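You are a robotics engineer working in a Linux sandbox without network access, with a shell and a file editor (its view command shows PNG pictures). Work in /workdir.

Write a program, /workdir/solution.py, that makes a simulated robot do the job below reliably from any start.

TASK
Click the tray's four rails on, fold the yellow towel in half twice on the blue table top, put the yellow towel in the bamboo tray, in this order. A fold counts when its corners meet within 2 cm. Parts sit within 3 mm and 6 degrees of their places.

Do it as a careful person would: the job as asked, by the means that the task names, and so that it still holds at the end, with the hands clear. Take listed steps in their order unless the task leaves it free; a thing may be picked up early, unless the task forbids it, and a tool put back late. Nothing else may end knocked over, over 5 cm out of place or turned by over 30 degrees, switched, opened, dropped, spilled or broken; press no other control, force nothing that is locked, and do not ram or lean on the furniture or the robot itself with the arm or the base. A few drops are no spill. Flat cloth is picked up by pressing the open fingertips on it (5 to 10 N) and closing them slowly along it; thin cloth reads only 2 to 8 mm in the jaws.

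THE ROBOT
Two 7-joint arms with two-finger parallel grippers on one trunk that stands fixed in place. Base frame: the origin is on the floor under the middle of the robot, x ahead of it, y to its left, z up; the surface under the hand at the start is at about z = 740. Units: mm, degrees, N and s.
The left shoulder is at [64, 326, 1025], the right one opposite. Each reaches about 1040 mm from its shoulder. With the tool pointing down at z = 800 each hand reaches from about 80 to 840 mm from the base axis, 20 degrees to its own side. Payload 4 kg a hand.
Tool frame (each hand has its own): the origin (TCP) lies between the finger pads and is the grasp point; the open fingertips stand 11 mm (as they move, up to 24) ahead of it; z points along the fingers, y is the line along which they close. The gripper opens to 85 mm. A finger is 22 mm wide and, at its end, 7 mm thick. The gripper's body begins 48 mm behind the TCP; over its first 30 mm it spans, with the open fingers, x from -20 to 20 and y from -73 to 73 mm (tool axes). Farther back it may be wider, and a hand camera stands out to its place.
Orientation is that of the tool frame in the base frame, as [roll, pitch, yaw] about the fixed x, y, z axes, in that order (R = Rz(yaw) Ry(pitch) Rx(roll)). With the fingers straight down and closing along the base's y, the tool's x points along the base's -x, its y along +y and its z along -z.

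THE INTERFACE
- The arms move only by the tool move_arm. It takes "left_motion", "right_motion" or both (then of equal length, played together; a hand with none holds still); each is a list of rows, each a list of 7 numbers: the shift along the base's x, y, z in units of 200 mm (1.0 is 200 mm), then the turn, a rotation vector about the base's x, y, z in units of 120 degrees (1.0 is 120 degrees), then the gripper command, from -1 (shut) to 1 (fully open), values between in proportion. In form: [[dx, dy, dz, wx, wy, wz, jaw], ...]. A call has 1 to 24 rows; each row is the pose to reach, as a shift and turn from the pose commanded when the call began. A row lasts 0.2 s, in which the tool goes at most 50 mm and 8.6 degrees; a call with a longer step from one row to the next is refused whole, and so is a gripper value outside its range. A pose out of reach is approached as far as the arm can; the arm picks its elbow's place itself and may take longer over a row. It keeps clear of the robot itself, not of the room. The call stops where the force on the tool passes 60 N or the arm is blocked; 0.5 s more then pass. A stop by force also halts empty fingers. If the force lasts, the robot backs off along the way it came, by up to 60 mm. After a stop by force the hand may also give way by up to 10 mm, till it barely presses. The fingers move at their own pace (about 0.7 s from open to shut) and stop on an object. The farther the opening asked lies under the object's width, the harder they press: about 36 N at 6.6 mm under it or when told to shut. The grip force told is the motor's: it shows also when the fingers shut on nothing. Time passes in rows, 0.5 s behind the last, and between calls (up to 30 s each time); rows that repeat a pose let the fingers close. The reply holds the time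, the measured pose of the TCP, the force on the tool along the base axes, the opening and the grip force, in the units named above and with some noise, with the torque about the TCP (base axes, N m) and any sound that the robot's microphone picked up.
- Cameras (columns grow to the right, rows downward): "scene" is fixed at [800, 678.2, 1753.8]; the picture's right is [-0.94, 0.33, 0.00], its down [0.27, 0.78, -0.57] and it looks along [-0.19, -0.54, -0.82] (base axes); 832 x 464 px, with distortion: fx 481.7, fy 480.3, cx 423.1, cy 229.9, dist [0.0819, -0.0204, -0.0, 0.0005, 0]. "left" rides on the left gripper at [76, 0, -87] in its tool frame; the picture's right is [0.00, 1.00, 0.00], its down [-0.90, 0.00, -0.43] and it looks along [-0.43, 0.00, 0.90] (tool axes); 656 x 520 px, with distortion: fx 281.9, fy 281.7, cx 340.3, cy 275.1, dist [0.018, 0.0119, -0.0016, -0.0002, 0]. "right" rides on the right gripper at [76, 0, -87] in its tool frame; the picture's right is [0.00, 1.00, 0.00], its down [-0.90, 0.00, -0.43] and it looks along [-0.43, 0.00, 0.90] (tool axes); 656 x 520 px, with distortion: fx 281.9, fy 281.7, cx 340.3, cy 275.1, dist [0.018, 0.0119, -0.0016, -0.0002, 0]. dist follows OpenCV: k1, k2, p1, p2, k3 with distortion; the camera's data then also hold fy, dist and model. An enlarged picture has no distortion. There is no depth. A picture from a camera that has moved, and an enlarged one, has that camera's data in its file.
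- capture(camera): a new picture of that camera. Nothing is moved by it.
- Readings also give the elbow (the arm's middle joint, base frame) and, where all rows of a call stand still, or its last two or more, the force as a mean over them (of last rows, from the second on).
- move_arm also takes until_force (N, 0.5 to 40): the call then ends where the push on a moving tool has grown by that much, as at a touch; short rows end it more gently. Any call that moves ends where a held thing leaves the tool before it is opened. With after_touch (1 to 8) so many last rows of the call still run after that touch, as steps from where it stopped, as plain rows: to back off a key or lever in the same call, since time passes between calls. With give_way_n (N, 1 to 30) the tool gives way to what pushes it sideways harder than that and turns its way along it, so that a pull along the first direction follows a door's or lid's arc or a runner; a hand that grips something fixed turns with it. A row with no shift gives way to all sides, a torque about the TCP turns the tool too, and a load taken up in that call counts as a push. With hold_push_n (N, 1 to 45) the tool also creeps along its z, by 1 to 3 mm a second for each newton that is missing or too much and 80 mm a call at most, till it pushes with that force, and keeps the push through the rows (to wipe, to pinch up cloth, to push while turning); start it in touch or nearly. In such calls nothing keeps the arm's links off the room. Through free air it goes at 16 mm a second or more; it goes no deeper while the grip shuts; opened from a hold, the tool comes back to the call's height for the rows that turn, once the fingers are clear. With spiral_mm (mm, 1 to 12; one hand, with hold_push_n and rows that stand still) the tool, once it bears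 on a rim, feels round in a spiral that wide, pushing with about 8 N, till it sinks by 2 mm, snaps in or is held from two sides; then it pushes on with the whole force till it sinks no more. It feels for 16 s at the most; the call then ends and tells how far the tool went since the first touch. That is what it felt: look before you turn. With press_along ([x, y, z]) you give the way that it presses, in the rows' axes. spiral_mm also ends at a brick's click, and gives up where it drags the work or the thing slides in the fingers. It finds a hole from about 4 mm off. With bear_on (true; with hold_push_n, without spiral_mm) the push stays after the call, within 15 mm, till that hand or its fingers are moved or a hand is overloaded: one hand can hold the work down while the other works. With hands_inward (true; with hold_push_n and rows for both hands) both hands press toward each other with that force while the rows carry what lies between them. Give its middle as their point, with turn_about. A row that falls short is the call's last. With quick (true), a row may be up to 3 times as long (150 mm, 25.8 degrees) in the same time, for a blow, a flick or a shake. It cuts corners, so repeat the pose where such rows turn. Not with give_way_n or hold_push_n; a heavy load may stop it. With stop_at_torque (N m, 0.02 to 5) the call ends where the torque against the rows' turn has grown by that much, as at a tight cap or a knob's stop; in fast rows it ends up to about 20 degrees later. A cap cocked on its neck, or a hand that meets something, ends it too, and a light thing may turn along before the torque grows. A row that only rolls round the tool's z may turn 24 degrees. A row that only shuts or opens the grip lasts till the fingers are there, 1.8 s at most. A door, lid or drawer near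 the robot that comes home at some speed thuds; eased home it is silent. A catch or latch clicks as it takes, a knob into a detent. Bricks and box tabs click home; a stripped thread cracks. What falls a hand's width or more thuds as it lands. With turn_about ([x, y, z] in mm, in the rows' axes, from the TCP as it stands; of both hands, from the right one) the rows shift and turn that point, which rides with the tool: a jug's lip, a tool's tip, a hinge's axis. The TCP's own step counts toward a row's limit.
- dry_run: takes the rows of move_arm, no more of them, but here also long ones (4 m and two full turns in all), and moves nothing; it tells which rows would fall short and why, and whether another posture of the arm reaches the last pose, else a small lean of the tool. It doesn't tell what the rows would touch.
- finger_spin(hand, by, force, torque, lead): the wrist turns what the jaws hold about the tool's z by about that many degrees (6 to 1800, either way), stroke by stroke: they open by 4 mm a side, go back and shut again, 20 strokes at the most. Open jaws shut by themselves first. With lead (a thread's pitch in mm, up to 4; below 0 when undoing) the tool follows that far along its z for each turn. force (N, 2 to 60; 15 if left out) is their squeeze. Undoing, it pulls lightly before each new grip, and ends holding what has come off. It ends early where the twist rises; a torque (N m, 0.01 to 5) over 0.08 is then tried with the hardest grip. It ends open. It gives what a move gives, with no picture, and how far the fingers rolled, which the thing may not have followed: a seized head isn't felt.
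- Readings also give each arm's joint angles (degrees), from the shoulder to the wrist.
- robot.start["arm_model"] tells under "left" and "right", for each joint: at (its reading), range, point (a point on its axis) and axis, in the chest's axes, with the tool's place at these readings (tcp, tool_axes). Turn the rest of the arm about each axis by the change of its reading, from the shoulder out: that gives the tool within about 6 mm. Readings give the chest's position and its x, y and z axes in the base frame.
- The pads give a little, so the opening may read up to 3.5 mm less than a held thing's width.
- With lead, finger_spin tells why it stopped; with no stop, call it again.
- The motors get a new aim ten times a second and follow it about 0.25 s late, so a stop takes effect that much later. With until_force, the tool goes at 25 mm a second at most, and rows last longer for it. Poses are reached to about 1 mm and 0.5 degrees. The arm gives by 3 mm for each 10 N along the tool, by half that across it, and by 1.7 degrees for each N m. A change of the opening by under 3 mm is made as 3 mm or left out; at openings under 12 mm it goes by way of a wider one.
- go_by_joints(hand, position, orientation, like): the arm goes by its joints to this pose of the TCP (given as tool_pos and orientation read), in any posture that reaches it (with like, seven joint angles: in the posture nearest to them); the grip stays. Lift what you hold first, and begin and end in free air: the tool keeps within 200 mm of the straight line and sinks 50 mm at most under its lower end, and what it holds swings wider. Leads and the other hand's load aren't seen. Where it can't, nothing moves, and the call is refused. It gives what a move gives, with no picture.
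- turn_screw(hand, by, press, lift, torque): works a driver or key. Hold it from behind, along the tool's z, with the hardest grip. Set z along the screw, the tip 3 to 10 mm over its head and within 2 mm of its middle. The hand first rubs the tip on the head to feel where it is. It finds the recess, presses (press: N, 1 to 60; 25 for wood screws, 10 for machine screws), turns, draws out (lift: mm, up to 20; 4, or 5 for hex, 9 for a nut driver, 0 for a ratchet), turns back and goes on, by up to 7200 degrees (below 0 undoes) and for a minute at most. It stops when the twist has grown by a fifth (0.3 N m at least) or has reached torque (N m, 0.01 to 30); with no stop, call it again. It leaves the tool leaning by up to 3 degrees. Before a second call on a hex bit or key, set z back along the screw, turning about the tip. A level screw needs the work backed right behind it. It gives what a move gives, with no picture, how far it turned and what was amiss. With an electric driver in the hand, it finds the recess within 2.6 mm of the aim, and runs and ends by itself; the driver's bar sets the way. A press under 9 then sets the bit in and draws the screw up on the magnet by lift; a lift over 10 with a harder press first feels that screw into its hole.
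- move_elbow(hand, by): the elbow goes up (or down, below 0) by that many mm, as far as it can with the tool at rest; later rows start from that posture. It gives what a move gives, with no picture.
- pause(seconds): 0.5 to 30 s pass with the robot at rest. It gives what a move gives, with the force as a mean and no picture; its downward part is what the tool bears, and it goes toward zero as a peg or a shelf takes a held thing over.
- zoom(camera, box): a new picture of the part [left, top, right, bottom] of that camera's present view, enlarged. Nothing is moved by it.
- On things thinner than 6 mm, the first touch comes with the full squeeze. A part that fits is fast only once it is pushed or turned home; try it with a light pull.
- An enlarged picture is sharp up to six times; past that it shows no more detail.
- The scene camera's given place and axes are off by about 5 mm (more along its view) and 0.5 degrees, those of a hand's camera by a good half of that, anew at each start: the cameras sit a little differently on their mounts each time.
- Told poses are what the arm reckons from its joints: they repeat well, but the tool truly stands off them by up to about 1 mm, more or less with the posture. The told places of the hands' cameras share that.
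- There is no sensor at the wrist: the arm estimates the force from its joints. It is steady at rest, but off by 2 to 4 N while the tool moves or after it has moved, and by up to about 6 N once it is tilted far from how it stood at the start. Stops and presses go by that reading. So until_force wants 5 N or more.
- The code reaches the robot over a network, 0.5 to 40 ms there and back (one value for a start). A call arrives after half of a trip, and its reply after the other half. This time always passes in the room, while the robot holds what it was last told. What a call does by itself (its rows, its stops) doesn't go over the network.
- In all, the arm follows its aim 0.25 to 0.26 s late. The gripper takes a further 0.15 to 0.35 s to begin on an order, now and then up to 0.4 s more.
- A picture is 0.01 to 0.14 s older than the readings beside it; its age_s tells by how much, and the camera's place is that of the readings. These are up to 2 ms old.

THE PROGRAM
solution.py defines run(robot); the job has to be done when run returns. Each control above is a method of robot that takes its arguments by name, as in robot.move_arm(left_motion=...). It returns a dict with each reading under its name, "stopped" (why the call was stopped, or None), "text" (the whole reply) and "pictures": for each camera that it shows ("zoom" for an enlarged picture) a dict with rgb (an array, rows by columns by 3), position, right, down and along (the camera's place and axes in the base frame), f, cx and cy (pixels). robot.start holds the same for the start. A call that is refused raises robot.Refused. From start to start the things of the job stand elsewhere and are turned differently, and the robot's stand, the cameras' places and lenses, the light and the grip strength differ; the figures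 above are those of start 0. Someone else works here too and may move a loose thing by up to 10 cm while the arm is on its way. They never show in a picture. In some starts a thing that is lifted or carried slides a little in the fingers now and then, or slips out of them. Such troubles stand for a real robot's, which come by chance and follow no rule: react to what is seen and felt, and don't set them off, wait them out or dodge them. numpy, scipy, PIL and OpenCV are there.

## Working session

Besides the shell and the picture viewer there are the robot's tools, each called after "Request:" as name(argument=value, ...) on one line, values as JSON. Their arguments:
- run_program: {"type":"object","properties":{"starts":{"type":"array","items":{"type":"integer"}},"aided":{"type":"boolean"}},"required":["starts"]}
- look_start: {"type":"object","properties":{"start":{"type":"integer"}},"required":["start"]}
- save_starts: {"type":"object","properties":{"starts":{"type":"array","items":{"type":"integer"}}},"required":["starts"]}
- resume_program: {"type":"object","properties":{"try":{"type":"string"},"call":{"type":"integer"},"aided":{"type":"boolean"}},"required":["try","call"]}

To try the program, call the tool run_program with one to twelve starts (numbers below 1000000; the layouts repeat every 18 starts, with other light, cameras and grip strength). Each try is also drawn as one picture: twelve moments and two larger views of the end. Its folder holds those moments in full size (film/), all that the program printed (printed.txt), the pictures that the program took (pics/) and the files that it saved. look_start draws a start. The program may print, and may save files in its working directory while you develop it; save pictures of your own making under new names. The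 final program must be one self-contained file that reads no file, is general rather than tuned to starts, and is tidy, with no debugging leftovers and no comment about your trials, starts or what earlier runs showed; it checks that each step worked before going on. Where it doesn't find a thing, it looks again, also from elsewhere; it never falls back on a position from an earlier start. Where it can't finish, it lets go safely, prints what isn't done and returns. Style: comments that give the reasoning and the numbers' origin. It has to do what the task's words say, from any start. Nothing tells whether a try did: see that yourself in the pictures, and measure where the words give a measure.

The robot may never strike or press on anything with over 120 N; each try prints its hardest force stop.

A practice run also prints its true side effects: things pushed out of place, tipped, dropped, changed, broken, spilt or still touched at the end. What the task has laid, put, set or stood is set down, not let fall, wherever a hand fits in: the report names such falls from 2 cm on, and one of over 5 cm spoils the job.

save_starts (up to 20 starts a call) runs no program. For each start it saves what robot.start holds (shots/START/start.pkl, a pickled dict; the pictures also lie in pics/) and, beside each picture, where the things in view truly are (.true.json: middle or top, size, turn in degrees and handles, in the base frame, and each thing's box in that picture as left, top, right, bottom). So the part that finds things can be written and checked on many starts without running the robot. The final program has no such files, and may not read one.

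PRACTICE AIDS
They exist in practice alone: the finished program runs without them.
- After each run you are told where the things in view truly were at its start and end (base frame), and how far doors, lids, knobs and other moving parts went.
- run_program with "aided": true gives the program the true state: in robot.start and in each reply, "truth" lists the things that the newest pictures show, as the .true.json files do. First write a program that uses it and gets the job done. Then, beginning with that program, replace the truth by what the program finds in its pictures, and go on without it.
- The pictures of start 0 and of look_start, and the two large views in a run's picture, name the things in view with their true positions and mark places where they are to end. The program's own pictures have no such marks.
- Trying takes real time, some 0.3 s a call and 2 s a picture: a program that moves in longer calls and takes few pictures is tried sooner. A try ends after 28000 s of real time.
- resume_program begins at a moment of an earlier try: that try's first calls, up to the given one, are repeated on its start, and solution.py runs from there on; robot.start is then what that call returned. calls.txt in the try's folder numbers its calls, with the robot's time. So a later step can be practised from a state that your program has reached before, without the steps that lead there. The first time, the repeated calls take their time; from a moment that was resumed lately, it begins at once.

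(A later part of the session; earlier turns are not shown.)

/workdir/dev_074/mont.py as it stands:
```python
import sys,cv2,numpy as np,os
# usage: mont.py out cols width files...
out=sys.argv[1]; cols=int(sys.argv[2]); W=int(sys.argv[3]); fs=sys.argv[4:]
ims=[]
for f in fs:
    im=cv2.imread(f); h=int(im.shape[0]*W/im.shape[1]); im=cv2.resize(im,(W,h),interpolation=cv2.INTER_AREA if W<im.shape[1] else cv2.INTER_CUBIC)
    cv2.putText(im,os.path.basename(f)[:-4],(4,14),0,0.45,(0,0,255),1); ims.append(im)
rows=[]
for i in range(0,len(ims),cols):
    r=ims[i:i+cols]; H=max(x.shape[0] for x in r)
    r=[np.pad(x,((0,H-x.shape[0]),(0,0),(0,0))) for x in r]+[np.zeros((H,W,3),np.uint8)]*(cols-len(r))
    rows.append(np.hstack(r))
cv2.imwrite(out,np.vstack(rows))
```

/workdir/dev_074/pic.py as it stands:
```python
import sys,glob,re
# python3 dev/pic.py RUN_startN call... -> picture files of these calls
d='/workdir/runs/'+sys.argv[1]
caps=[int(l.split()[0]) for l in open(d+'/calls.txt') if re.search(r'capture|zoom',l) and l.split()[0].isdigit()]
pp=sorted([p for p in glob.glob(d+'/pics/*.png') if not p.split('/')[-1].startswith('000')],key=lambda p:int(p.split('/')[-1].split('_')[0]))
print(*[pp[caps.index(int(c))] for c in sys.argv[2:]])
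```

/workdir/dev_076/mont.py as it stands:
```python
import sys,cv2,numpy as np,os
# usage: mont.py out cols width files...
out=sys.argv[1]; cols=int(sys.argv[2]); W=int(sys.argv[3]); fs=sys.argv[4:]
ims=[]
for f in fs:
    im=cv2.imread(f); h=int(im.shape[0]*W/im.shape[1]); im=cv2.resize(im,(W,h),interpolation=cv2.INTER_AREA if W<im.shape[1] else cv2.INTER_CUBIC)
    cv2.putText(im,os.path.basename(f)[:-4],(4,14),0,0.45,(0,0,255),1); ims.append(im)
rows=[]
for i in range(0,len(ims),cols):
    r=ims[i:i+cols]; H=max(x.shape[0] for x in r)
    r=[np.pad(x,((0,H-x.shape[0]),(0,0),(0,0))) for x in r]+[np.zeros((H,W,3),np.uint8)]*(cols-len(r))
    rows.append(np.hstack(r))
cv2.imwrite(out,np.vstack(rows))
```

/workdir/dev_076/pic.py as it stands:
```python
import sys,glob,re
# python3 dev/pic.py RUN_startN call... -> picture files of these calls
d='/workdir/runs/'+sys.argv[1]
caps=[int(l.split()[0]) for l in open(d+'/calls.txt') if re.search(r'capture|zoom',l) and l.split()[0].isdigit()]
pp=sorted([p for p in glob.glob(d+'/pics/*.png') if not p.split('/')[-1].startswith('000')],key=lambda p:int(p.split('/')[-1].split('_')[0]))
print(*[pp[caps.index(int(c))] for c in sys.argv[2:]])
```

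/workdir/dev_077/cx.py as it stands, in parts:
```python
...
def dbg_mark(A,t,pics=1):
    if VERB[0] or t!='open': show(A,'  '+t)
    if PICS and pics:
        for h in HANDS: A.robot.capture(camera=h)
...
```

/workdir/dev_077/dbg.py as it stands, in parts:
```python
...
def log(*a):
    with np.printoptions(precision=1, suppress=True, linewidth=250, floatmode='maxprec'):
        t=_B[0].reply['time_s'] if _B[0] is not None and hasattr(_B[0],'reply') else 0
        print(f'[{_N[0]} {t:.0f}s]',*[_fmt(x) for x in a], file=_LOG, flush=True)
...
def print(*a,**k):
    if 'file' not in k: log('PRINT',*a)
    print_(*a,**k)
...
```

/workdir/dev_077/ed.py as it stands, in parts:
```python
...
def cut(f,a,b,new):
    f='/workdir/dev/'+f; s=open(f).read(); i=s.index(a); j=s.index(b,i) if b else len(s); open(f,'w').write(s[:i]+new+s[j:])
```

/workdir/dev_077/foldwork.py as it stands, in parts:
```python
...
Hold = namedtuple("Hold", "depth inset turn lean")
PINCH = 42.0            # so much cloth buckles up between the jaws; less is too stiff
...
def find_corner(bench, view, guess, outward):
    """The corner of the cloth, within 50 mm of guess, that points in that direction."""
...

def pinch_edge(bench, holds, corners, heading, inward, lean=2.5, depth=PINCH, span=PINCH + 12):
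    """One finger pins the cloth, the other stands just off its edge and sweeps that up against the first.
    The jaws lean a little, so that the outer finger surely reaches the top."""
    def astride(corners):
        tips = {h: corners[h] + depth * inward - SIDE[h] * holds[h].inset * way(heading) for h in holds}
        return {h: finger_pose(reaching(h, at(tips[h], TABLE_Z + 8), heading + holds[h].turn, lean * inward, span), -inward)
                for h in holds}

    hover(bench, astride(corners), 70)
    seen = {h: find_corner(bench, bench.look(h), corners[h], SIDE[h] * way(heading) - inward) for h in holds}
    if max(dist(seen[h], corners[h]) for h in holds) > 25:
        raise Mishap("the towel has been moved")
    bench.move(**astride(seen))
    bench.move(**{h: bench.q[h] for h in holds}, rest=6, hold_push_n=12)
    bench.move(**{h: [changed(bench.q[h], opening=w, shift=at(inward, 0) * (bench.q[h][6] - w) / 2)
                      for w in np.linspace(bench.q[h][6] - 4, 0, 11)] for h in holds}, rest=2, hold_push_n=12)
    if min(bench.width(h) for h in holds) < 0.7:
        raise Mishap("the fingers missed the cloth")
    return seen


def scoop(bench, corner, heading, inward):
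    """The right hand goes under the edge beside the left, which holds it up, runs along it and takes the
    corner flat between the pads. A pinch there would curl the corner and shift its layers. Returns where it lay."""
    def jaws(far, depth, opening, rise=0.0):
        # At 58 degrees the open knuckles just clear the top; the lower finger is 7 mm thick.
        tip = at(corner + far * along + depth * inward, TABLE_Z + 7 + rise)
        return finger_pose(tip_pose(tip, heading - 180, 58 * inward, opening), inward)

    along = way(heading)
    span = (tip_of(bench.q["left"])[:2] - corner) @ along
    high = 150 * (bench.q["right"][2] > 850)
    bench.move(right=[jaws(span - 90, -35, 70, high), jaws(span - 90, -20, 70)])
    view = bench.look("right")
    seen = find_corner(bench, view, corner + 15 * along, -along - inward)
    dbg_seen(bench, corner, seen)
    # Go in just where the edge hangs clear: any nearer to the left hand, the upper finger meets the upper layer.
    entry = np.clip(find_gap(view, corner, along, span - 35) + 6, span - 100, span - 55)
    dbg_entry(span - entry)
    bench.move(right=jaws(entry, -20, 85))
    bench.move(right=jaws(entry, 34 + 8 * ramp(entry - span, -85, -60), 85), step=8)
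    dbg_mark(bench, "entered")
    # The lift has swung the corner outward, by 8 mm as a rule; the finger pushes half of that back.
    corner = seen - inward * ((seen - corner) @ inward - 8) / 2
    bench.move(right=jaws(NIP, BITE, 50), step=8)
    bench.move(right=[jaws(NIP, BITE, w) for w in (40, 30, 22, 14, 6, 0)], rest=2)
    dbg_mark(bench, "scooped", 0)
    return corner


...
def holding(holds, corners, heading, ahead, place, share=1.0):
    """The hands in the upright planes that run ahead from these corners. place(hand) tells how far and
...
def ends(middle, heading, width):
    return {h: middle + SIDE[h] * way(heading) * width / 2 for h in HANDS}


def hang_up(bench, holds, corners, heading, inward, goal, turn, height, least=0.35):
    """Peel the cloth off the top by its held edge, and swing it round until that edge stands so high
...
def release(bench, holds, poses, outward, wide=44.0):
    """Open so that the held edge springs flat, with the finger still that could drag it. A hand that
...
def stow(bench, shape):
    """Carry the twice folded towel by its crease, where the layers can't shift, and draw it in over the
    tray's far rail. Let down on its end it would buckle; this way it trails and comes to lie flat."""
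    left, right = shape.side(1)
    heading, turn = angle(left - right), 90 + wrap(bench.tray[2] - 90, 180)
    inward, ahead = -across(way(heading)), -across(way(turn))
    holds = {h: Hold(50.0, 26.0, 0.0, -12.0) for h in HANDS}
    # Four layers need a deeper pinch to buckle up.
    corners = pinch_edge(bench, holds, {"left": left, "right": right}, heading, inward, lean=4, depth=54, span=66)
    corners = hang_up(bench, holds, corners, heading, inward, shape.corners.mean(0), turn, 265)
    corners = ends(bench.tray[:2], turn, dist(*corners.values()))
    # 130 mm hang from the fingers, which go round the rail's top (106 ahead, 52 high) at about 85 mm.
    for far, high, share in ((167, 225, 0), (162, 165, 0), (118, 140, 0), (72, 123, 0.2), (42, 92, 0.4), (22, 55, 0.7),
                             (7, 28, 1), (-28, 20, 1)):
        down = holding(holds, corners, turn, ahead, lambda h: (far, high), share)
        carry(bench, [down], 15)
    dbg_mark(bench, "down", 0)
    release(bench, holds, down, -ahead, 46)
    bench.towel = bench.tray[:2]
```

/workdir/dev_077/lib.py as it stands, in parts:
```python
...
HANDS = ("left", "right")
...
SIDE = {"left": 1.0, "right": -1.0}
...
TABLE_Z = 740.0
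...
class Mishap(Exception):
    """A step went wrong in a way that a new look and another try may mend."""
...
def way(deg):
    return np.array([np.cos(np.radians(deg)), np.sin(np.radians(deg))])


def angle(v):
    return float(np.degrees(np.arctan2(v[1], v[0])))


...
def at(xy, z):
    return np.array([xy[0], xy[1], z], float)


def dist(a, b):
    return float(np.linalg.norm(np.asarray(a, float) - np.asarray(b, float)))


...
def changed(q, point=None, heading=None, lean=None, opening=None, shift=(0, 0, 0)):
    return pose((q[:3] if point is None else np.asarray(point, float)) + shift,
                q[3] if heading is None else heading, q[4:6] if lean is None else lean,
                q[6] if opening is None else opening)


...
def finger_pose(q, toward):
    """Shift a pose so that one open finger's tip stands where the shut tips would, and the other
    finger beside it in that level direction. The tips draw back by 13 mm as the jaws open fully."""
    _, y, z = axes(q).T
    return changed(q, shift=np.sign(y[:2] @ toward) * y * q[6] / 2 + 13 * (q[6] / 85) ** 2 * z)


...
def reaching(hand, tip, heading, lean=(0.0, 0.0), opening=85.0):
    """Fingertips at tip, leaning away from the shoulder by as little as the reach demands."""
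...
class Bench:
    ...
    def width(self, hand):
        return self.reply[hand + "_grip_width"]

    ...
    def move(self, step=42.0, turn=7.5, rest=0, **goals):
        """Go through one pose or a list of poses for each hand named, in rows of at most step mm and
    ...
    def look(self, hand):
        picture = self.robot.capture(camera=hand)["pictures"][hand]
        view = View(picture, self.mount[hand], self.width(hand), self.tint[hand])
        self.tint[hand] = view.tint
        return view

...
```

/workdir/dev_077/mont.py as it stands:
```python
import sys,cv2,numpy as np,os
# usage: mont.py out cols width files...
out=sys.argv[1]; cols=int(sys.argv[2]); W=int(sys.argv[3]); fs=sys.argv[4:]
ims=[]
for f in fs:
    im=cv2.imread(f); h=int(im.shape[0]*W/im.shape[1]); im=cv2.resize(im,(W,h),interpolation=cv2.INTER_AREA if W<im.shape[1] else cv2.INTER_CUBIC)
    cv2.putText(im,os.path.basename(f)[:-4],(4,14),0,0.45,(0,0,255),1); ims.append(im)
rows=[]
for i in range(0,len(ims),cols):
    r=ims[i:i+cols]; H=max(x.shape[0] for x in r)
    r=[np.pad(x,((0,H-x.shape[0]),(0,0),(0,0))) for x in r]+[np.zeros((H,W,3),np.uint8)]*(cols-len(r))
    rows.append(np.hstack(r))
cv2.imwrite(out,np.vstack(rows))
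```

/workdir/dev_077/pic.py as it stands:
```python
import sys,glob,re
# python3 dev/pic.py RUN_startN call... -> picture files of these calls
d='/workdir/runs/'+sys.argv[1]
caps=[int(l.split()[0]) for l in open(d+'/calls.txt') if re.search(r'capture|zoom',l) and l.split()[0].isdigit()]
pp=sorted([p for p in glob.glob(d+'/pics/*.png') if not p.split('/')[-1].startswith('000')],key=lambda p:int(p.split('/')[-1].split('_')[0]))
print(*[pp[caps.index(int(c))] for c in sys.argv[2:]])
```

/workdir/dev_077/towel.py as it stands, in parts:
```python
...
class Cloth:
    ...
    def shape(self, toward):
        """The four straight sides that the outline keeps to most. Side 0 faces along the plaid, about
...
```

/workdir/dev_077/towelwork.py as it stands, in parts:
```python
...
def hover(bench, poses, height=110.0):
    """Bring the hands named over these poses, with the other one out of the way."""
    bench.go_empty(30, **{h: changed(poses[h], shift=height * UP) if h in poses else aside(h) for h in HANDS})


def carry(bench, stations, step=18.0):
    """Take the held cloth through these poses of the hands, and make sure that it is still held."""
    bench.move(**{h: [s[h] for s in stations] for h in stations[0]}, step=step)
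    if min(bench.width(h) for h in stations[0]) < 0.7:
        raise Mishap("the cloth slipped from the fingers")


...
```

```bash
cd /workdir/dev; python3 - <<'E'
exec(open('/workdir/dev/ed.py').read())
cut('foldwork.py','def pinch_edge(','def scoop(','''def pinch_edge(bench, holds, corners, heading, inward, depth=PINCH, force=12, thickness=0.0):
    """One finger pins the cloth, the other stands just off its edge and sweeps that up against the first.
    The jaws lean so that the outer finger keeps to the top, on thick cloth ever more as they shut."""
    def astride(hand, corner, opening):
        lean = max(2.5, angle((max(opening, 8) + 7, thickness)))        # a finger is 7 mm thick
        tip = at(corner + depth * inward - SIDE[hand] * holds[hand].inset * way(heading), TABLE_Z + 8)
        return finger_pose(reaching(hand, tip, heading + holds[hand].turn, lean * inward, opening), -inward)

    span = depth + 12
    hover(bench, {h: astride(h, corners[h], span) for h in holds}, 70)
    seen = {h: find_corner(bench, bench.look(h), corners[h], SIDE[h] * way(heading) - inward) for h in holds}
    if max(dist(seen[h], corners[h]) for h in holds) > 25:
        raise Mishap("the towel has been moved")
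    first = {h: astride(h, seen[h], span) for h in holds}
    bench.move(**first)
    bench.move(**{h: bench.q[h] for h in holds}, rest=6, hold_push_n=force)
    sweep = {h: [changed(astride(h, seen[h], w), shift=bench.q[h][:3] - first[h][:3]) for w in np.linspace(span - 4, 0, 11)]
             for h in holds}
    try:
        bench.move(**sweep, rest=2, hold_push_n=force)
    except Mishap:      # cloth that springs off a finger as it buckles up counts as lost, and ends the call
        bench.move(**{h: changed(sweep[h][-1], at(sweep[h][-1], bench.q[h][2])) for h in holds}, rest=5, hold_push_n=force)
    if min(bench.width(h) for h in holds) < 0.7:
        raise Mishap("the fingers missed the cloth")
    return seen


''')
cut('foldwork.py','    holds = {h: Hold(50.0, 26.0, 0.0, -12.0)','    bench.towel = bench.tray[:2]','''    holds = {h: Hold(54.0, 26.0, 0.0, -12.0) for h in HANDS}
    # Four layers need a deeper pinch to buckle up, and a firmer one lest they slide under the finger.
    corners = pinch_edge(bench, holds, {"left": left, "right": right}, heading, inward, 58.0, 28, 3.5)
    corners = hang_up(bench, holds, corners, heading, inward, shape.corners.mean(0), turn, 270)
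    corners = ends(bench.tray[:2], turn, dist(*corners.values()))
    # 120 mm hang from the fingers, which go round the rail's top (106 ahead, 52 high) at about 90 mm. They sink
    # below it only as the end slips off: propped up steeply, its upper half would topple back.
    for far, high, share in ((167, 225, 0), (162, 161, 0), (118, 136, 0), (72, 119, 0.2), (40, 91, 0.4), (15, 66, 0.7),
                             (-5, 42, 1), (-26, 20, 1)):
        down = holding(holds, corners, turn, ahead, lambda h: (far, high), share)
        carry(bench, [down], 15)
    dbg_mark(bench, "down", 0)
    release(bench, holds, down, -ahead, 50)
''')
E
cat ed.py; grep -n "def stow" -A22 foldwork.py | tail -8; python3 an6.py 077 | cut -c1-200; cat /tmp/prof.py
```

```text
def sub(f,a,b,c=1):
    f='/workdir/dev/'+f; s=open(f).read(); assert a in s,(f,a); open(f,'w').write(s.replace(a,b) if c==0 else s.replace(a,b,c))
def cut(f,a,b,new):
    f='/workdir/dev/'+f; s=open(f).read(); i=s.index(a); j=s.index(b,i) if b else len(s); open(f,'w').write(s[:i]+new+s[j:])
305-    # below it only as the end slips off: propped up steeply, its upper half would topple back.
306-    for far, high, share in ((167, 225, 0), (162, 161, 0), (118, 136, 0), (72, 119, 0.2), (40, 91, 0.4), (15, 66, 0.7),
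307-                             (-5, 42, 1), (-26, 20, 1)):
308-        down = holding(holds, corners, turn, ahead, lambda h: (far, high), share)
309-        carry(bench, [down], 15)
310-    dbg_mark(bench, "down", 0)
311-    release(bench, holds, down, -ahead, 50)
312-    bench.towel = bench.tray[:2]
077.175 scoop t(-17 -31) b(-24 -26) len (158.5 176.5) seen-P2b(  2   0) P2t(  0  11)
      held t(-19 -29  21) b(-23 -23  15) open t( -6 -37  13) b( -9 -31   9) tip-P2b( 28  39) off dt( -7  -2) db( -4  -7) dP2b(  0   2) 
      END P2t (  1  12  -1) P1t ( 16   0   5) P1b ( 15   0   3)
077.177 scoop t(-13 -24) b(-29 -32) scoop t( -1   4) b(-13 -14) len (164.5 182.5) seen-P2b(  0  -2) P2t(  3   8)
      held t(  1   6  -5) b( 14 -10 -34) open t(  4  -4  -5) b( 13  16 -20) tip-P2b( 37  35) off dt( -3  -4) db(  0   0) dP2b(-10   7) 
      END P2t (  5   7  -1) P1t ( 38  28  13) P1b ( 50  51   1)
077.178 scoop t(-20 -29) b(-27 -30) len (158.5 107.5) seen-P2b(  1  -1) P2t(  3  12)
      held t(-19 -24  20) b(-22 -27  20) open t(-15 -27  19) b(-22 -32  10) tip-P2b( 23  45) off dt( -7 -10) db( -6  -8) dP2b(  5  -3) 
      END P2t (  3  12  -2) P1t (  1   8   4) P1b ( -5   4   3)
077.179 scoop t(-29 -10) b(-37 -22) len (152.5 196.5) seen-P2b(  2  -1) P2t(-13  42)
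      held t(-25 -11  -7) b(-28 -21 -18) open t(-28 -12 -17) b(-35 -21 -21) tip-P2b( 33  47) off dt( -1   0) db(  0   0) dP2b( -4  -5) 
      END P2t (-10  41   2) P1t (  5  34   5) P1b ( -1  26   3)
077.181 scoop t( -9 -30) b(-26 -28) len (166.5 184.5) seen-P2b( -1   1) P2t(  1  19)
      held t(-11 -27  21) b(-26 -22  18) open t(-11 -34  13) b(-26 -32   5) tip-P2b( 28  43) off dt( -4  -5) db( -5  -3) dP2b( -2  -1) 
      END P2t (  1  19   0) P1t ( 14   4   5) P1b ( -3   9   4)
077.182 scoop t(-21 -31) b(-26 -27) len (164.5 163.5) seen-P2b(  1   3) P2t(  0  18)
      held t(-21 -28  21) b(-26 -23  16) open t(-20 -31   9) b(-26 -30   6) tip-P2b( 29  46) off dt( -3  -5) db( -4  -7) dP2b(  0  -2) 
      END P2t (  1  19   1) P1t (  7  10   7) P1b ( -1   9   5)
077.183 scoop t(-16 -27) b(-27  -1) len (152.5 141.5) seen-P2b( -1  -1) P2t( -2  26)
      held t(-16 -25   6) b(-21 -10 -10) open t(-20 -28  -1) b(-24  -9 -18) tip-P2b( 30  40) off dt( -9  -1) db( -5   2) dP2b( -2   0) 
      END P2t ( -2  26   0) P1t (  1  12  11) P1b (  1  34   3)
077.185 scoop t(-25 -24) b(-17 -32) len (163.5 160.5) seen-P2b( -1   0) P2t(  5  11)
      held t(-26 -23  18) b(-15 -30  22) open t(-22 -32   9) b(-13 -35  15) tip-P2b( 26  43) off dt( -5  -4) db( -5 -10) dP2b(  0  -1) 
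      END P2t (  5  11  -1) P1t ( -1   6   3) P1b (  8  -2   6)
077.188 scoop t(-16 -31) b(-26 -30) len (163.5 158.5) seen-P2b(  0  -2) P2t(  3   7)
      held t(-17 -28  23) b(-26 -25  20) open t(-19 -33  11) b(-26 -32   7) tip-P2b( 28  41) off dt( -7  -3) db( -6  -7) dP2b( -1   0) 
      END P2t (  4   7  -2) P1t (  3   4   5) P1b ( -4   1   3)
077.190 scoop t(-29 -28) b(-26 -28) len (163.5 163.5) seen-P2b(  1   0) P2t( -1  14)
      held t(-28 -25  21) b(-25 -24  18) open t(-28 -30   7) b(-26 -31   7) tip-P2b( 29  43) off dt( -6  -4) db( -5  -8) dP2b(  0  -1) 
      END P2t ( -1  14  -2) P1t ( -5  10   3) P1b ( -2   5   3)
import sys,re,glob,subprocess
exec(open('/tmp/t.py').read().split("if __name__")[0])
tiles=[]
for d in sys.argv[1:]:
    L=open(f'/workdir/runs/{d}/log.txt').read().split('\n')
    i=[k for k,l in enumerate(L) if 'guess' in l][0]
    call=int(L[i][1:].split()[0]); guess=np.array(re.search(r'guess \[(.*?)\]',L[i]).group(1).split(),float)
    tips=json.loads(re.search(r'tips (\[\[.*?\]\])',L[i+1]).group(1)); lt=np.array(tips[0][:2],float)
    cl=[l for l in L[:i] if 'corners' in l][-1]; cr=np.array(re.search(r'\[ ?(-?[\d.]+ +-?[\d.]+) *\]\)',cl).group(1).split(),float)
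    st=max(int(re.findall(r'\d+',p.split('/')[-1])[0]) for p in glob.glob(f'/workdir/runs/{d}/state*.pkl') if re.findall(r'\d+',p.split('/')[-1]) and int(re.findall(r'\d+',p.split('/')[-1])[0])<call)
    pic=subprocess.check_output(['python3','/workdir/dev/pic.py',d,str(call)]).decode().strip().split('/')[-1][:-4]
    B,v=view(d,st,pic,70)
    al=unit(cr-guess); s0=(lt-guess)@al
    print(d,round(s0),"gap from hand",round(s0-find_gap(v,guess,al,s0-35)-6))
    ln=grid(guess+al*(s0-80),angle(al),(50,0),758,5.); print(" ",(v.sample(ln,v.red).ravel()*100).astype(int).tolist()); print(" ",(v.sample(ln,v.yellow).ravel()*100).astype(int).tolist())
    s=np.arange(-20,s0+10,1.); z=np.arange(100,-20,-1.)
    P=at(guess,740)+s[None,:,None]*at(al,0)+z[:,None,None]*UP
    im=np.clip(v.sample(P,np.exp(v.log)-12)*1.5,0,255).astype(np.uint8); im=cv2.resize(im,None,fx=2.4,fy=2.4)
    for k in (58,75,90): x=int((s0-k+20)*2.4); cv2.line(im,(x,0),(x,im.shape[0]),(255,0,0),1)
    for k in (0,10,20): y=int((100-k)*2.4); cv2.line(im,(0,y),(im.shape[1],y),(0,255,0),1)
    cv2.putText(im,d,(4,14),0,.5,(255,255,255),1)
    t=np.zeros((290,540,3),np.uint8); t[:im.shape[0],:min(540,im.shape[1])]=im[:290,:540]; tiles.append(t)
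while len(tiles)%4: tiles.append(np.zeros_like(tiles[0]))
Image.fromarray(np.vstack([np.hstack(tiles[i:i+4]) for i in range(0,len(tiles),4)])).save('/workdir/pics/m.png')
```

```bash
cd /workdir; for s in 175 177 178 179 181 182 183 185 188 190; do grep -E "  pinched|guess|  under|entry|entered|scooped" runs/077_start$s/log.txt | sed -n '2,11p' | grep -v "w [0-9.]* [0-9.]* tips.*top 3[0-9]$" | cut -c1-170 | sed "s/^/$s /" | grep -E "^(177|179|183|182)|entry"; done; F=""; for s in 177 179 183 182; do for c in $(grep -E "guess|entered|scooped" runs/077_start$s/log.txt | head -2 | sed 's/\[\([0-9]*\) .*/\1/' | tr '\n' ' '); do :; done; c1=$(grep -m1 guess runs/077_start$s/log.txt | sed 's/\[\([0-9]*\) .*/\1/'); c2=$(grep -m1 entered runs/077_start$s/log.txt | sed 's/\[\([0-9]*\) .*/\1/'); F="$F $(python3 dev/pic.py 077_start$s $c1 $((c2+1)))"; done; echo $F; python3 dev/mont.py pics/m.png 2 640 $F
```

```text
175 [469 619s]    entry 100.0
177 [451 614s]   pinched [[466,-40,3],[459,-43,1],[431,274,2],[441,276,3]] (8 318 10 317 316 320) w 2.80 85.1 tips [[625,11,1],[399,-400,256]] top 29
177 [455 623s]    guess [427.5 -32.7] seen [453.5 -42.8]
177 [456 623s]   under [[464,-41,3],[454,-44,2],[431,274,2],[441,276,3]] (10 319 10 318 317 320) w 2.50 70.0 tips [[615,15,62],[526,-26,32]] top 89
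177 [456 623s]    entry 57.5
177 [459 626s]   entered [[472,-37,3],[468,-39,1],[431,274,2],[441,276,3]] (5 315 10 315 314 316) w 2.50 85.1 tips [[615,15,62],[558,44,37]] top 89
177 [463 632s]   scooped [[458,-32,23],[442,-40,3],[432,276,2],[442,277,3]] (27 316 10 310 310 317) w 2.50 1.70 tips [[615,15,62],[471,-8,8]] top 89
177 [467 636s]    guess [427.5 -32.7] seen [477.1 -44.3]
177 [468 636s]   under [[531,-52,2],[514,-70,0],[401,212,2],[412,216,3]] (25 304 12 293 294 304) w 2.50 70.0 tips [[617,11,82],[526,-27,32]] top 109
177 [468 636s]    entry 56.4
177 [471 640s]   entered [[554,12,2],[550,-17,2],[401,201,2],[411,206,3]] (29 264 11 241 243 263) w 2.50 84.8 tips [[616,11,81],[559,44,36]] top 109
178 [456 617s]    entry 100.0
179 [362 498s]    guess [421.9 -33.8] seen [466.2 -41. ]
179 [363 498s]   under [[471,-38,3],[466,-42,1],[423,271,1],[428,275,2]] (7 316 6 316 313 319) w 3.00 70.3 tips [[613,17,62],[524,-25,32]] top 82
179 [363 498s]    entry 89.0
179 [366 501s]   entered [[480,-29,3],[477,-34,1],[423,271,1],[428,275,2]] (6 310 6 308 305 313) w 3.00 85.1 tips [[612,17,62],[523,37,36]] top 82
179 [370 505s]   scooped [[455,-15,6],[447,-27,1],[423,270,1],[428,272,2]] (15 298 5 288 287 300) w 3.00 3.00 tips [[608,15,58],[484,-5,11]] top 77
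179 [420 572s]   pinched [[505,-43,5],[511,-51,4],[534,-62,1],[492,-52,2]] (10 26 43 16 35 19) w 6.70 13.3 tips [[549,148,3],[444,8,3]] top 43
181 [440 629s]    entry 100.0
182 [372 488s]   pinched [[456,-12,3],[455,-12,1],[432,301,1],[438,304,5]] (2 314 8 317 314 316) w 10.4 85.1 tips [[646,38,2],[400,-401,257]] top 25
182 [376 497s]    guess [447.3  -8.5] seen [458.5 -12.6]
182 [377 497s]   under [[462,-14,3],[458,-13,1],[431,300,1],[438,303,5]] (5 314 9 318 316 317) w 9.50 70.0 tips [[635,42,61],[547,0,33]] top 78
182 [377 497s]    entry 91.3
182 [380 500s]   entered [[462,-14,2],[459,-13,1],[431,300,1],[438,303,5]] (3 314 9 318 316 317) w 9.50 84.8 tips [[635,43,61],[543,63,36]] top 77
182 [384 505s]   scooped [[454,-9,27],[449,-5,21],[431,297,1],[437,299,5]] (9 303 7 309 308 305) w 9.50 2.50 tips [[635,43,61],[475,22,8]] top 78
183 [415 562s]   pinched [[459,-15,3],[441,-24,2],[423,291,1],[428,293,2]] (20 316 5 310 308 317) w 8.10 85.2 tips [[614,24,1],[401,-400,255]] top 27
183 [419 571s]    guess [427.2 -24. ] seen [451.  -28.2]
183 [420 571s]   under [[471,-15,3],[453,-26,2],[426,286,1],[430,289,2]] (21 313 5 307 304 316) w 5.90 70.1 tips [[604,27,62],[514,-17,32]] top 86
183 [420 571s]    entry 98.2
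183 [423 574s]   entered [[476,-12,9],[465,-20,2],[426,286,1],[430,289,2]] (15 308 5 305 302 311) w 5.90 84.9 tips [[604,27,62],[505,45,36]] top 86
183 [427 578s]   scooped [[453,-22,15],[442,4,1],[426,285,1],[430,287,2]] (32 281 5 310 309 283) w 5.60 2.80 tips [[603,27,61],[469,5,8]] top 86
185 [330 450s]    entry 100.0
188 [416 530s]    entry 99.4
190 [323 451s]    entry 100.0
/workdir/runs/077_start177/pics/497_right.png /workdir/runs/077_start177/pics/502_right.png /workdir/runs/077_start179/pics/402_right.png /workdir/runs/077_start179/pics/407_right.png /workdir/runs/077_start183/pics/463_right.png /workdir/runs/077_start183/pics/468_right.png /workdir/runs/077_start182/pics/417_right.png /workdir/runs/077_start182/pics/422_right.png
```

View /workdir/pics/m.png

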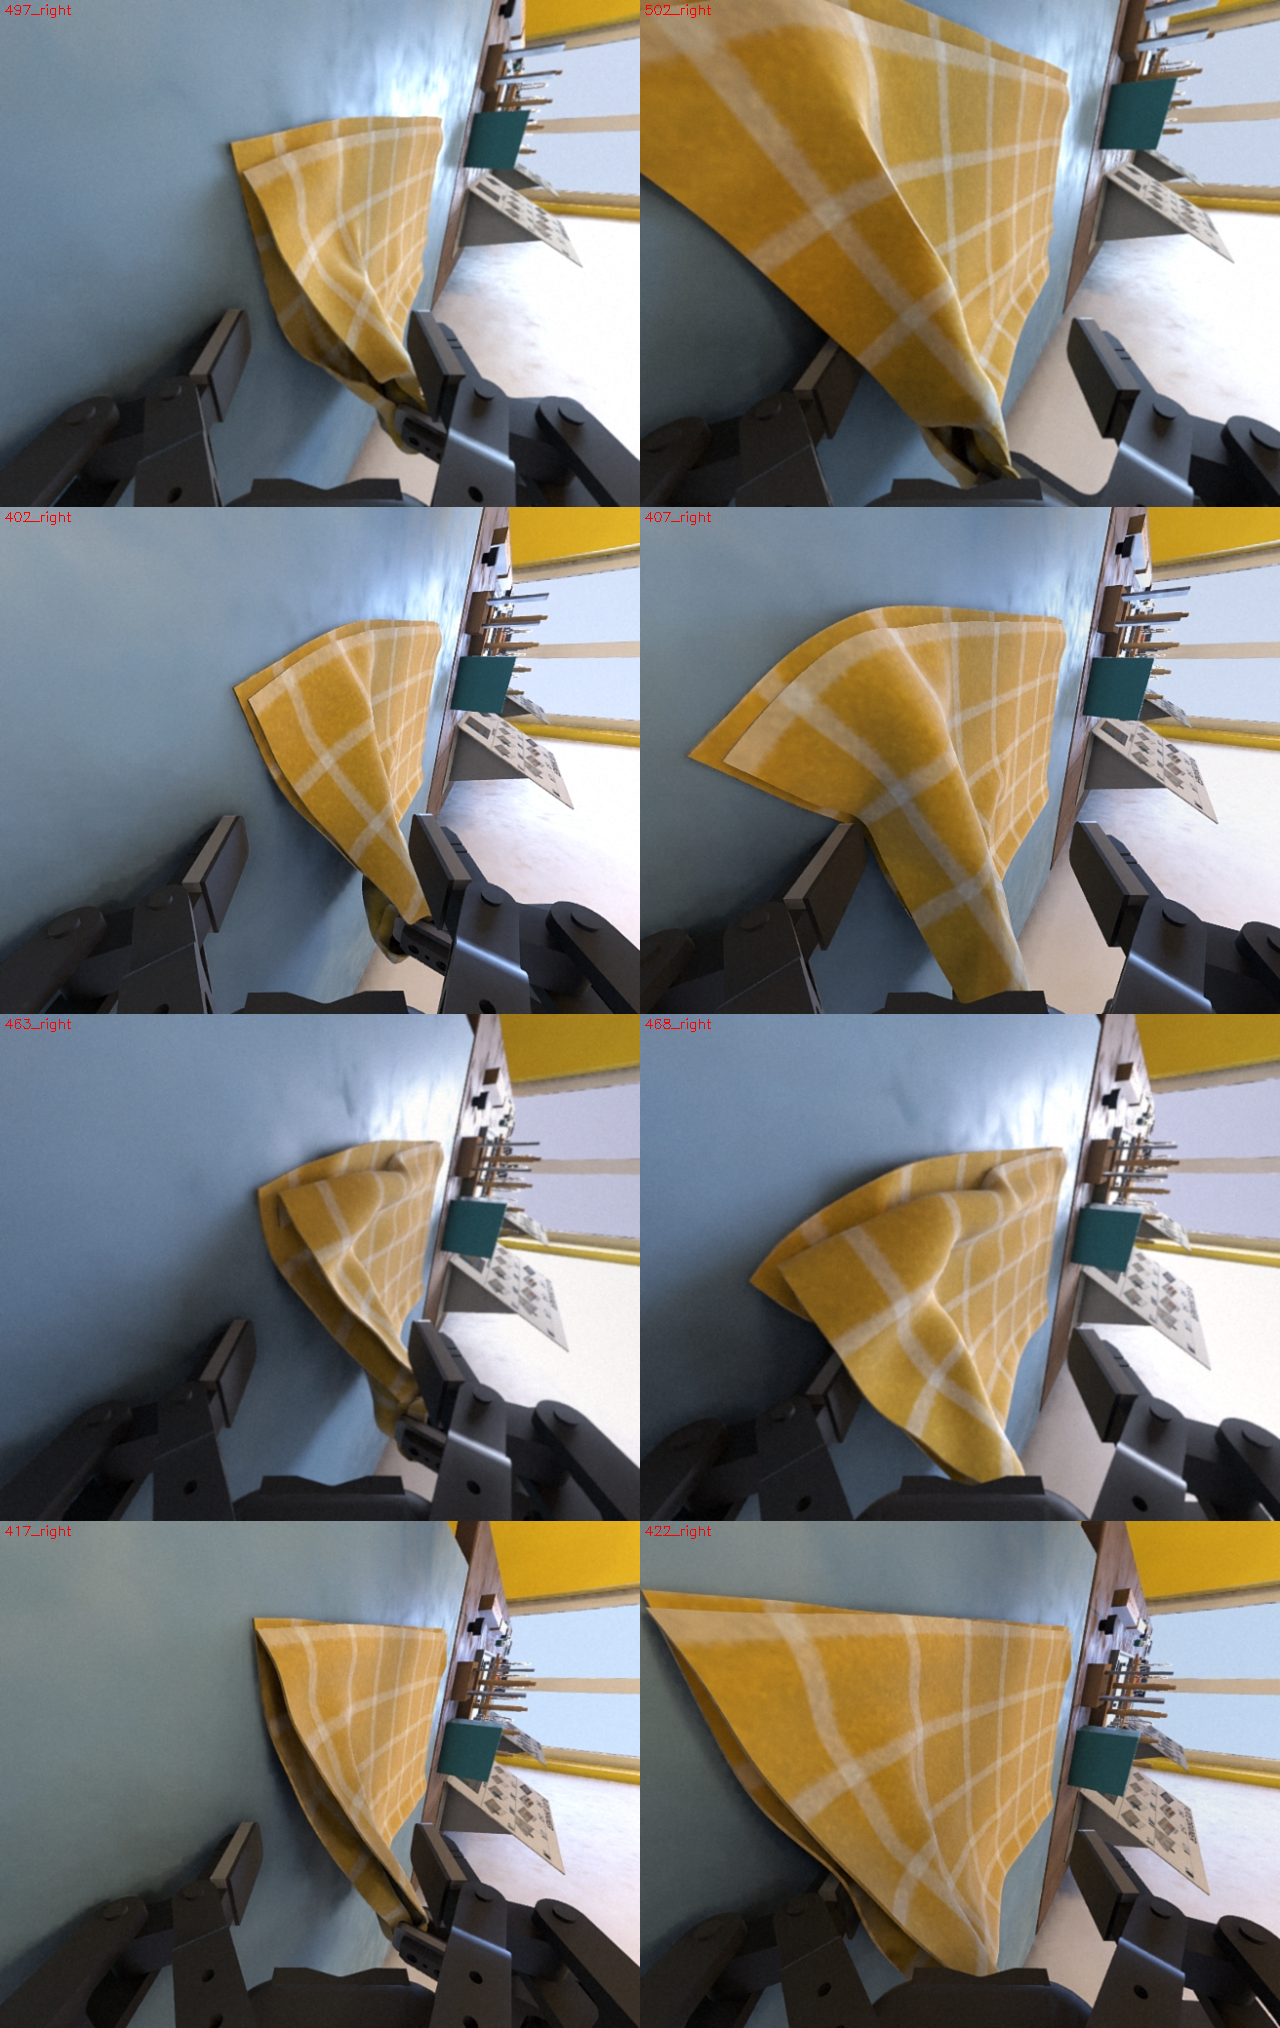

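```bash
cd /workdir; cat > dev/an9.py <<'E'
import re,sys,glob,json,numpy as np
C=lambda l:np.array(json.loads(re.search(r'\[\[.*?\]\]',l).group(0)),float)
for run in sys.argv[1:]:
  for d in sorted(glob.glob(f'/workdir/runs/{run}_*')):
    L=open(d+'/log.txt').read().split('\n')
    for i,l in enumerate(L):
        if '  pinched' in l and ' w ' in l and float(l.split(' w ')[1].split()[1])>80:
            try:
                s=[x for x in L[:i] if ' see ' in x][-1]; c0=C(s); o=np.argsort(c0[:,1])[:2]; o=o[np.argsort(c0[o,2])]
                u=[x for x in L[i:] if '  under' in x][0]; sc=[x for x in L[i:] if 'scooped' in x][0]
                W=lambda x,k:x.split(' w ')[1].split()[k]
                D=lambda x:' '.join('(%3d %3d)'%tuple(v) for v in (C(x)-c0)[o,:2])
                e=C(sc)[o]; 
                print(d[-12:].replace('_start','.'),'top',s[-3:],'w',W(l,0),W(u,0),'pinch',D(l),'lift',D(u),'scoop w',W(sc,1),'z',e[:,2].astype(int),'gap %d'%np.linalg.norm(e[0]-e[1]),'was %d'%np.linalg.norm(c0[o[0]]-c0[o[1]]))
            except Exception as ex: pass
E
python3 dev/an9.py 073 074 076 077
```

```text
073.131 top 759 w 5.70 4.70 pinch ( 13  -9) ( 13  -6) lift ( 28 -17) ( 31 -10) scoop w 2.30 z [17 28] gap 29 was 32
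073.136 top 755 w 5.20 4.30 pinch (  7  -2) (  9  -7) lift ( 27  -5) ( 28 -14) scoop w 2.30 z [26 33] gap 13 was 18
073.136 top 757 w 8.10 3.50 pinch ( -1   1) ( -1   1) lift (-15   8) (-17  12) scoop w 4.10 z [ 7 11] gap 13 was 14
073.137 top 758 w 8.60 5.50 pinch ( 10  -6) (  9 -10) lift ( 24 -10) ( 25 -16) scoop w 2.30 z [23 26] gap 11 was 17
073.138 top 750 w 9.90 4.00 pinch ( 10  -6) ( 11  -7) lift ( 21  -5) ( 35  -8) scoop w 2.30 z [23 29] gap 14 was 3
073.138 top 765 w 7.90 3.30 pinch ( -4  -1) ( -5  -2) lift (-18   5) (-18   4) scoop w 4.00 z [1 3] gap 10 was 11
074.144 top 752 w 5.90 3.70 pinch ( 10  -7) ( 11  -7) lift ( 23 -16) ( 24 -16) scoop w 2.50 z [24 29] gap 8 was 5
074.145 top 752 w 2.80 2.80 pinch ( 13  -8) ( 16  -7) lift ( 24 -16) ( 29 -14) scoop w 2.40 z [24 31] gap 16 was 7
074.151 top 750 w 7.80 3.70 pinch ( 10  -7) ( 12  -7) lift ( 30 -15) ( 32 -15) scoop w 1.90 z [ 1 10] gap 9 was 3
074.153 top 770 w 6.90 6.40 pinch ( 10  -2) ( 13  -1) lift ( 26  -4) ( 33   5) scoop w 2.40 z [18 25] gap 47 was 37
074.155 top 755 w 8.80 5.60 pinch (  6  -4) ( 10  -4) lift ( 20 -12) ( 26 -13) scoop w 2.40 z [20 30] gap 20 was 9
074.157 top 752 w 6.80 3.20 pinch ( 14  -8) ( 13  -8) lift ( 27 -16) ( 26 -17) scoop w 2.40 z [ 8 28] gap 39 was 6
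074.159 top 752 w 6.70 4.40 pinch ( 10  -6) ( 12  -7) lift ( 20 -13) ( 23 -14) scoop w 2.20 z [25 29] gap 8 was 4
074.160 top 755 w 7.90 6.40 pinch ( 10  -6) ( 10  -6) lift ( 20 -12) ( 23 -12) scoop w 2.40 z [21 27] gap 6 was 2
076.163 top 758 w 7.50 4.80 pinch (  7  -6) ( 13 -12) lift ( 17 -11) ( 25 -16) scoop w 2.00 z [26 11] gap 69 was 21
076.164 top 760 w 6.50 3.20 pinch (  8 -10) (  9 -13) lift ( 12 -10) ( 15 -15) scoop w 8.60 z [28 23] gap 13 was 15
076.165 top 750 w 8.50 5.90 pinch (  7  -5) (  7  -5) lift ( 18  -9) ( 19  -9) scoop w 1.50 z [22 22] gap 55 was 4
076.166 top 756 w 8.40 5.90 pinch ( 10  -5) ( 11  -5) lift ( 21  -9) ( 21  -9) scoop w 2.80 z [27 18] gap 40 was 11
076.167 top 756 w 7.50 4.10 pinch (  8  -6) ( 11  -4) lift ( 16 -11) ( 20  -8) scoop w 2.00 z [18 29] gap 47 was 11
076.168 top 751 w 8.50 7.20 pinch (  8  -6) ( 11  -7) lift ( 17  -5) ( 23  -5) scoop w 2.30 z [25  9] gap 62 was 10
076.169 top 751 w 9.20 8.80 pinch (  8  -4) (  7  -4) lift ( 20  -8) ( 17  -8) scoop w 1.90 z [22 14] gap 46 was 9
076.170 top 758 w 6.50 4.00 pinch ( 22 -11) ( 19  -8) lift ( 29 -15) ( 25 -12) scoop w 1.60 z [25 11] gap 136 was 25
076.172 top 753 w 6.70 6.40 pinch (  7  -3) (  6  -3) lift ( 17  -3) ( 16  -3) scoop w 2.40 z [25 23] gap 36 was 6
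076.173 top 769 w 4.30 3.90 pinch ( 15 -16) (  3 -13) lift ( 11 -14) (  3 -14) scoop w 2.00 z [26 32] gap 46 was 49
076.174 top 757 w 5.10 2.40 pinch (  7  -4) ( 11  -7) lift ( 12  -5) ( 16  -9) scoop w 2.40 z [25 22] gap 21 was 27
077.175 top 752 w 8.40 3.10 pinch (  9  -5) ( 10  -5) lift ( 13 -10) ( 13  -9) scoop w 2.40 z [22 28] gap 10 was 6
077.177 top 754 w 2.80 2.50 pinch ( 33 -11) ( 28  -9) lift ( 28 -12) ( 26 -10) scoop w 1.70 z [ 3 23] gap 26 was 12
077.178 top 753 w 9.10 7.20 pinch (  8  -6) (  8  -5) lift ( 15  -5) ( 15  -5) scoop w 2.40 z [24 26] gap 7 was 6
077.179 top 752 w 7.80 3.00 pinch ( 34 -12) ( 34 -13) lift ( 44  -9) ( 47 -10) scoop w 3.00 z [1 6] gap 15 was 5
077.181 top 758 w 5.30 5.30 pinch ( 11  -7) ( 12  -5) lift ( 15  -7) ( 16  -5) scoop w 2.30 z [18 26] gap 18 was 30
077.182 top 751 w 10.4 9.50 pinch (  9  -5) ( 11  -6) lift ( 12  -6) ( 17  -8) scoop w 2.50 z [21 27] gap 8 was 1
077.183 top 763 w 8.10 5.90 pinch ( 14  -6) ( 13  -4) lift ( 26  -8) ( 25  -4) scoop w 2.80 z [ 1 15] gap 31 was 20
077.185 top 761 w 7.20 5.90 pinch ( 13  -9) ( 11  -5) lift ( 22 -13) ( 19  -7) scoop w 2.30 z [24 27] gap 11 was 20
077.188 top 752 w 7.70 3.80 pinch ( 13  -6) ( 14  -5) lift ( 23  -9) ( 24  -8) scoop w 2.40 z [22 27] gap 11 was 7
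077.190 top 751 w 9.10 7.60 pinch (  8  -3) (  7  -3) lift ( 15  -3) ( 14  -3) scoop w 2.30 z [17 21] gap 5 was 4
```

```bash
cd /workdir; python3 dev/an4.py 077 | cut -c1-190 | grep -v "FOLD2\|STOWED"; F=""; for s in 181 183 185 177; do for c in $(grep -E "FOLD1|IRON1" runs/077_start$s/log.txt | head -3 | sed 's/\[\([0-9]*\) .*/\1/'); do F="$F runs/077_start$s/c$c.png"; done; done; echo $F; python3 dev/mont.py pics/m.png 3 440 $F
```

```text
start175  0 {}
   491s] SPREAD [457.7 310.2 446.7 308.7] [5.1 5.1 7.7 3.7] 2.90
  F1 (0.88 0.00)  (11.0 0.00) (0.91 -5.50)  (2.00 5.00) (0.93 -4.00)  (3.00 3.00)
     P1 ( 20   3) P2 ( 14  -2) [325.2 229.9 317.4 226.3] [4.8 4.8 3.  4.7] 1.03 misfit 11.8
  ir P1 (  6   0) P2 (  3   0) [321.  227.8 321.6 227.7] [3.8 3.9 3.9 3.8] 1.78 misfit 7.63 top  757 752 w8.40 85.2 w3.10 2.40
  ! [544 720s] PRINT The rails are on, and the folded towel lies in the tray.
start176 
start177  0 {}
   446s] SPREAD [449.8 317.9 451.7 312.2] [5.  4.6 3.4 3.6] 4.66
  F1 (0.88 0.00)  (6.00 -37.0) (0.80 -20.0)  (7.00 22.0) (0.87 -12.5)  (4.00 8.00) (0.91 -10.5)  (-2.00 -34.0) (0.81 -20.0)  (3.00 22.0) (0.88 -10.5)  (6.00 -26.0) (0.82 -20.0)  (4.00 21.0)
     P1 ( 17   2) P2 ( 11  -1) [323.3 230.5 318.1 225.6] [3.4 4.5 4.1 4.6] 1.43 misfit 13.0
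  ir P1 ( 12   1) P2 ( 11   1) [320.3 229.  322.  227.5] [5.3 3.9 3.9 5.3] 0.93 misfit 10.0 top  758 754 w2.80 85.1 w2.50 1.70 w2.50 2.00
  ! [546 737s] PRINT The rails are on, and the folded towel lies in the tray.
start178  0 {}
   484s] SPREAD [451.5 317.1 439.1 310.2] [6.6 6.  6.1 6.6] 8.75
  F1 (0.88 0.00)  (10.0 0.00) (0.91 -5.00)  (-4.00 2.00) (0.90 -2.00)  (-2.00 2.00)
     P1 ( 12   9) P2 ( 16  -1) [324.7 226.  319.1 228. ] [4.6 8.5 8.5 4.6] 1.01 misfit 8.51
  ir P1 (  5   4) P2 ( 10   3) [319.6 226.6 320.9 228. ] [3.1 7.2 7.2 3.1] 0.94 misfit 8.06 top  757 753 w9.10 85.1 w7.20 2.40
  ! [548 739s] PRINT The rails are on, and the folded towel lies in the tray.
start179  0 {}
   391s] SPREAD [450.9 314.9 446.3 308.2] [4.9 3.6 5.5 4.9] 3.64
  F1 (0.88 0.00)  (2.00 1.00)
     P1 (  9   7) P2 ( 15   0) [324.4 230.1 315.3 224.5] [4.1 5.3 3.2 2.6] 2.90 misfit 12.1
  ir P1 (  2   5) P2 (  5   4) [318.5 226.6 322.6 226.1] [2.5 7.7 7.7 3.6] 3.01 misfit 7.69 top  767 752 w7.80 85.1 w3.00 3.00
  ! [440 601s] PRINT The rails are on, and the folded towel lies in the tray.
start181  0 {}
   490s] SPREAD [446.9 314.5 453.6 313.6] [4.6 4.6 3.5 3.2] 1.06
  F1 (0.88 0.00)  (9.00 -4.00) (0.89 -6.50)  (5.00 1.00) (0.91 -8.50)  (7.00 0.00) (0.93 -12.0)  (0.00 -2.00)
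     P1 ( 40   3) P2 ( 12   2) [320.9 230.  320.8 226.4] [3.1 7.3 7.3 7.6] 6.01 misfit 11.9
  ir P1 ( 30   5) P2 (  3   2) [319.1 226.  322.6 228.3] [3.6 5.  5.  4.2] 0.68 misfit 8.51 top  764 758 w5.30 84.9 w5.30 2.30
  ! [514 728s] PRINT The rails are on, and the folded towel lies in the tray.
start182  0 {}
   382s] SPREAD [454.1 314.9 439.  311.1] [2.7 8.7 8.7 5.6] 17.2
  F1 (0.88 0.00)  (7.00 -5.00) (0.89 -6.00)  (0.00 -2.00)
     P1 (  2  -3) P2 ( 12   6) [326.4 228.8 317.9 222.3] [3.7 8.1 8.1 3.7] 12.2 misfit 9.53
  ir P1 ( -1   1) P2 (  6   3) [320.9 227.6 319.3 224.3] [2.8 4.4 4.4 3.1] 8.54 misfit 7.24 top  757 751 w10.4 85.1 w9.50 2.50
  ! [468 611s] PRINT The rails are on, and the folded towel lies in the tray.
start183  0 {}
   457s] SPREAD [449.4 316.6 450.9 316. ] [3.1 6.8 7.6 7.6] 4.95
  F1 (0.88 0.00)  (7.00 4.00) (0.91 -1.50)  (2.00 2.00)
     P1 ( 21   6) P2 ( 12  -2) [328.1 229.5 321.9 218.3] [6.4 9.6 9.6 4.7] 2.92 misfit 11.4
  ir P1 ( 19   7) P2 (  5   3) [324.  227.8 325.6 219.7] [4.  7.2 7.2 4.1] 2.67 misfit 9.60 top  771 763 w8.10 85.2 w5.60 2.80
  ! [494 674s] PRINT The rails are on, and the folded towel lies in the tray.
start185  0 {}
   332s] SPREAD [444.7 313.  453.4 316.5] [3.8 5.1 5.1 4.7] 9.25
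  F1 (0.88 0.00)  (10.0 8.00) (0.93 -1.00)  (3.00 3.00)
     P1 ( 17  11) P2 ( 13  -8) [323.7 230.5 314.9 214.3] [6.7 6.7 3.3 6.1] 1.55 misfit 19.4
  ir P1 (-12  16) P2 (  4   0) [319.8 227.9 321.5 218.4] [3.6 4.4 7.4 3.3] 0.45 misfit 11.2 top  773 761 w7.20 85.1 w5.90 2.30
  ! [405 549s] PRINT The rails are on, and the folded towel lies in the tray.
start187  0 {}
  ! se the towel would not lie flat. Not done: fold the towel twice; put the towel in the tray
start188  0 {}
   407s] SPREAD [454.8 315.  446.7 309.3] [6.2 4.  8.2 6.2] 10.1
  F1 (0.88 0.00)  (7.00 -1.00) (0.90 -4.00)  (4.00 2.00) (0.91 -5.00)  (3.00 1.00)
     P1 (  8   0) P2 ( 16   1) [327.9 228.9 316.6 225.1] [5.7 4.4 3.7 5.7] 0.36 misfit 10.9
  ir P1 (  7   0) P2 (  5   1) [319.7 225.8 319.  227.3] [2.4 5.3 5.3 3.1] 2.07 misfit 6.55 top  755 752 w7.70 85.0 w3.80 2.40
  ! [501 644s] PRINT The rails are on, and the folded towel lies in the tray.
start190  0 {}
   334s] SPREAD [451.2 309.5 452.1 314.4] [4.  2.9 3.3 4. ] 6.35
  F1 (0.88 0.00)  (7.00 4.00) (0.91 -1.50)  (0.00 3.00)
     P1 (  4   3) P2 (  8   1) [317.8 225.3 321.3 225.5] [3.5 6.  6.  4.7] 4.07 misfit 6.03
  ir P1 ( -3   3) P2 (  8   3) [318.1 226.1 322.8 226.8] [2.3 6.3 6.3 4.8] 3.59 misfit 6.80 top  757 751 w9.10 85.1 w7.60 2.30
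  ! [397 550s] PRINT The rails are on, and the folded towel lies in the tray.
runs/077_start181/c392.png runs/077_start181/c428.png runs/077_start183/c372.png runs/077_start183/c408.png runs/077_start185/c282.png runs/077_start185/c318.png runs/077_start177/c408.png runs/077_start177/c444.png
```

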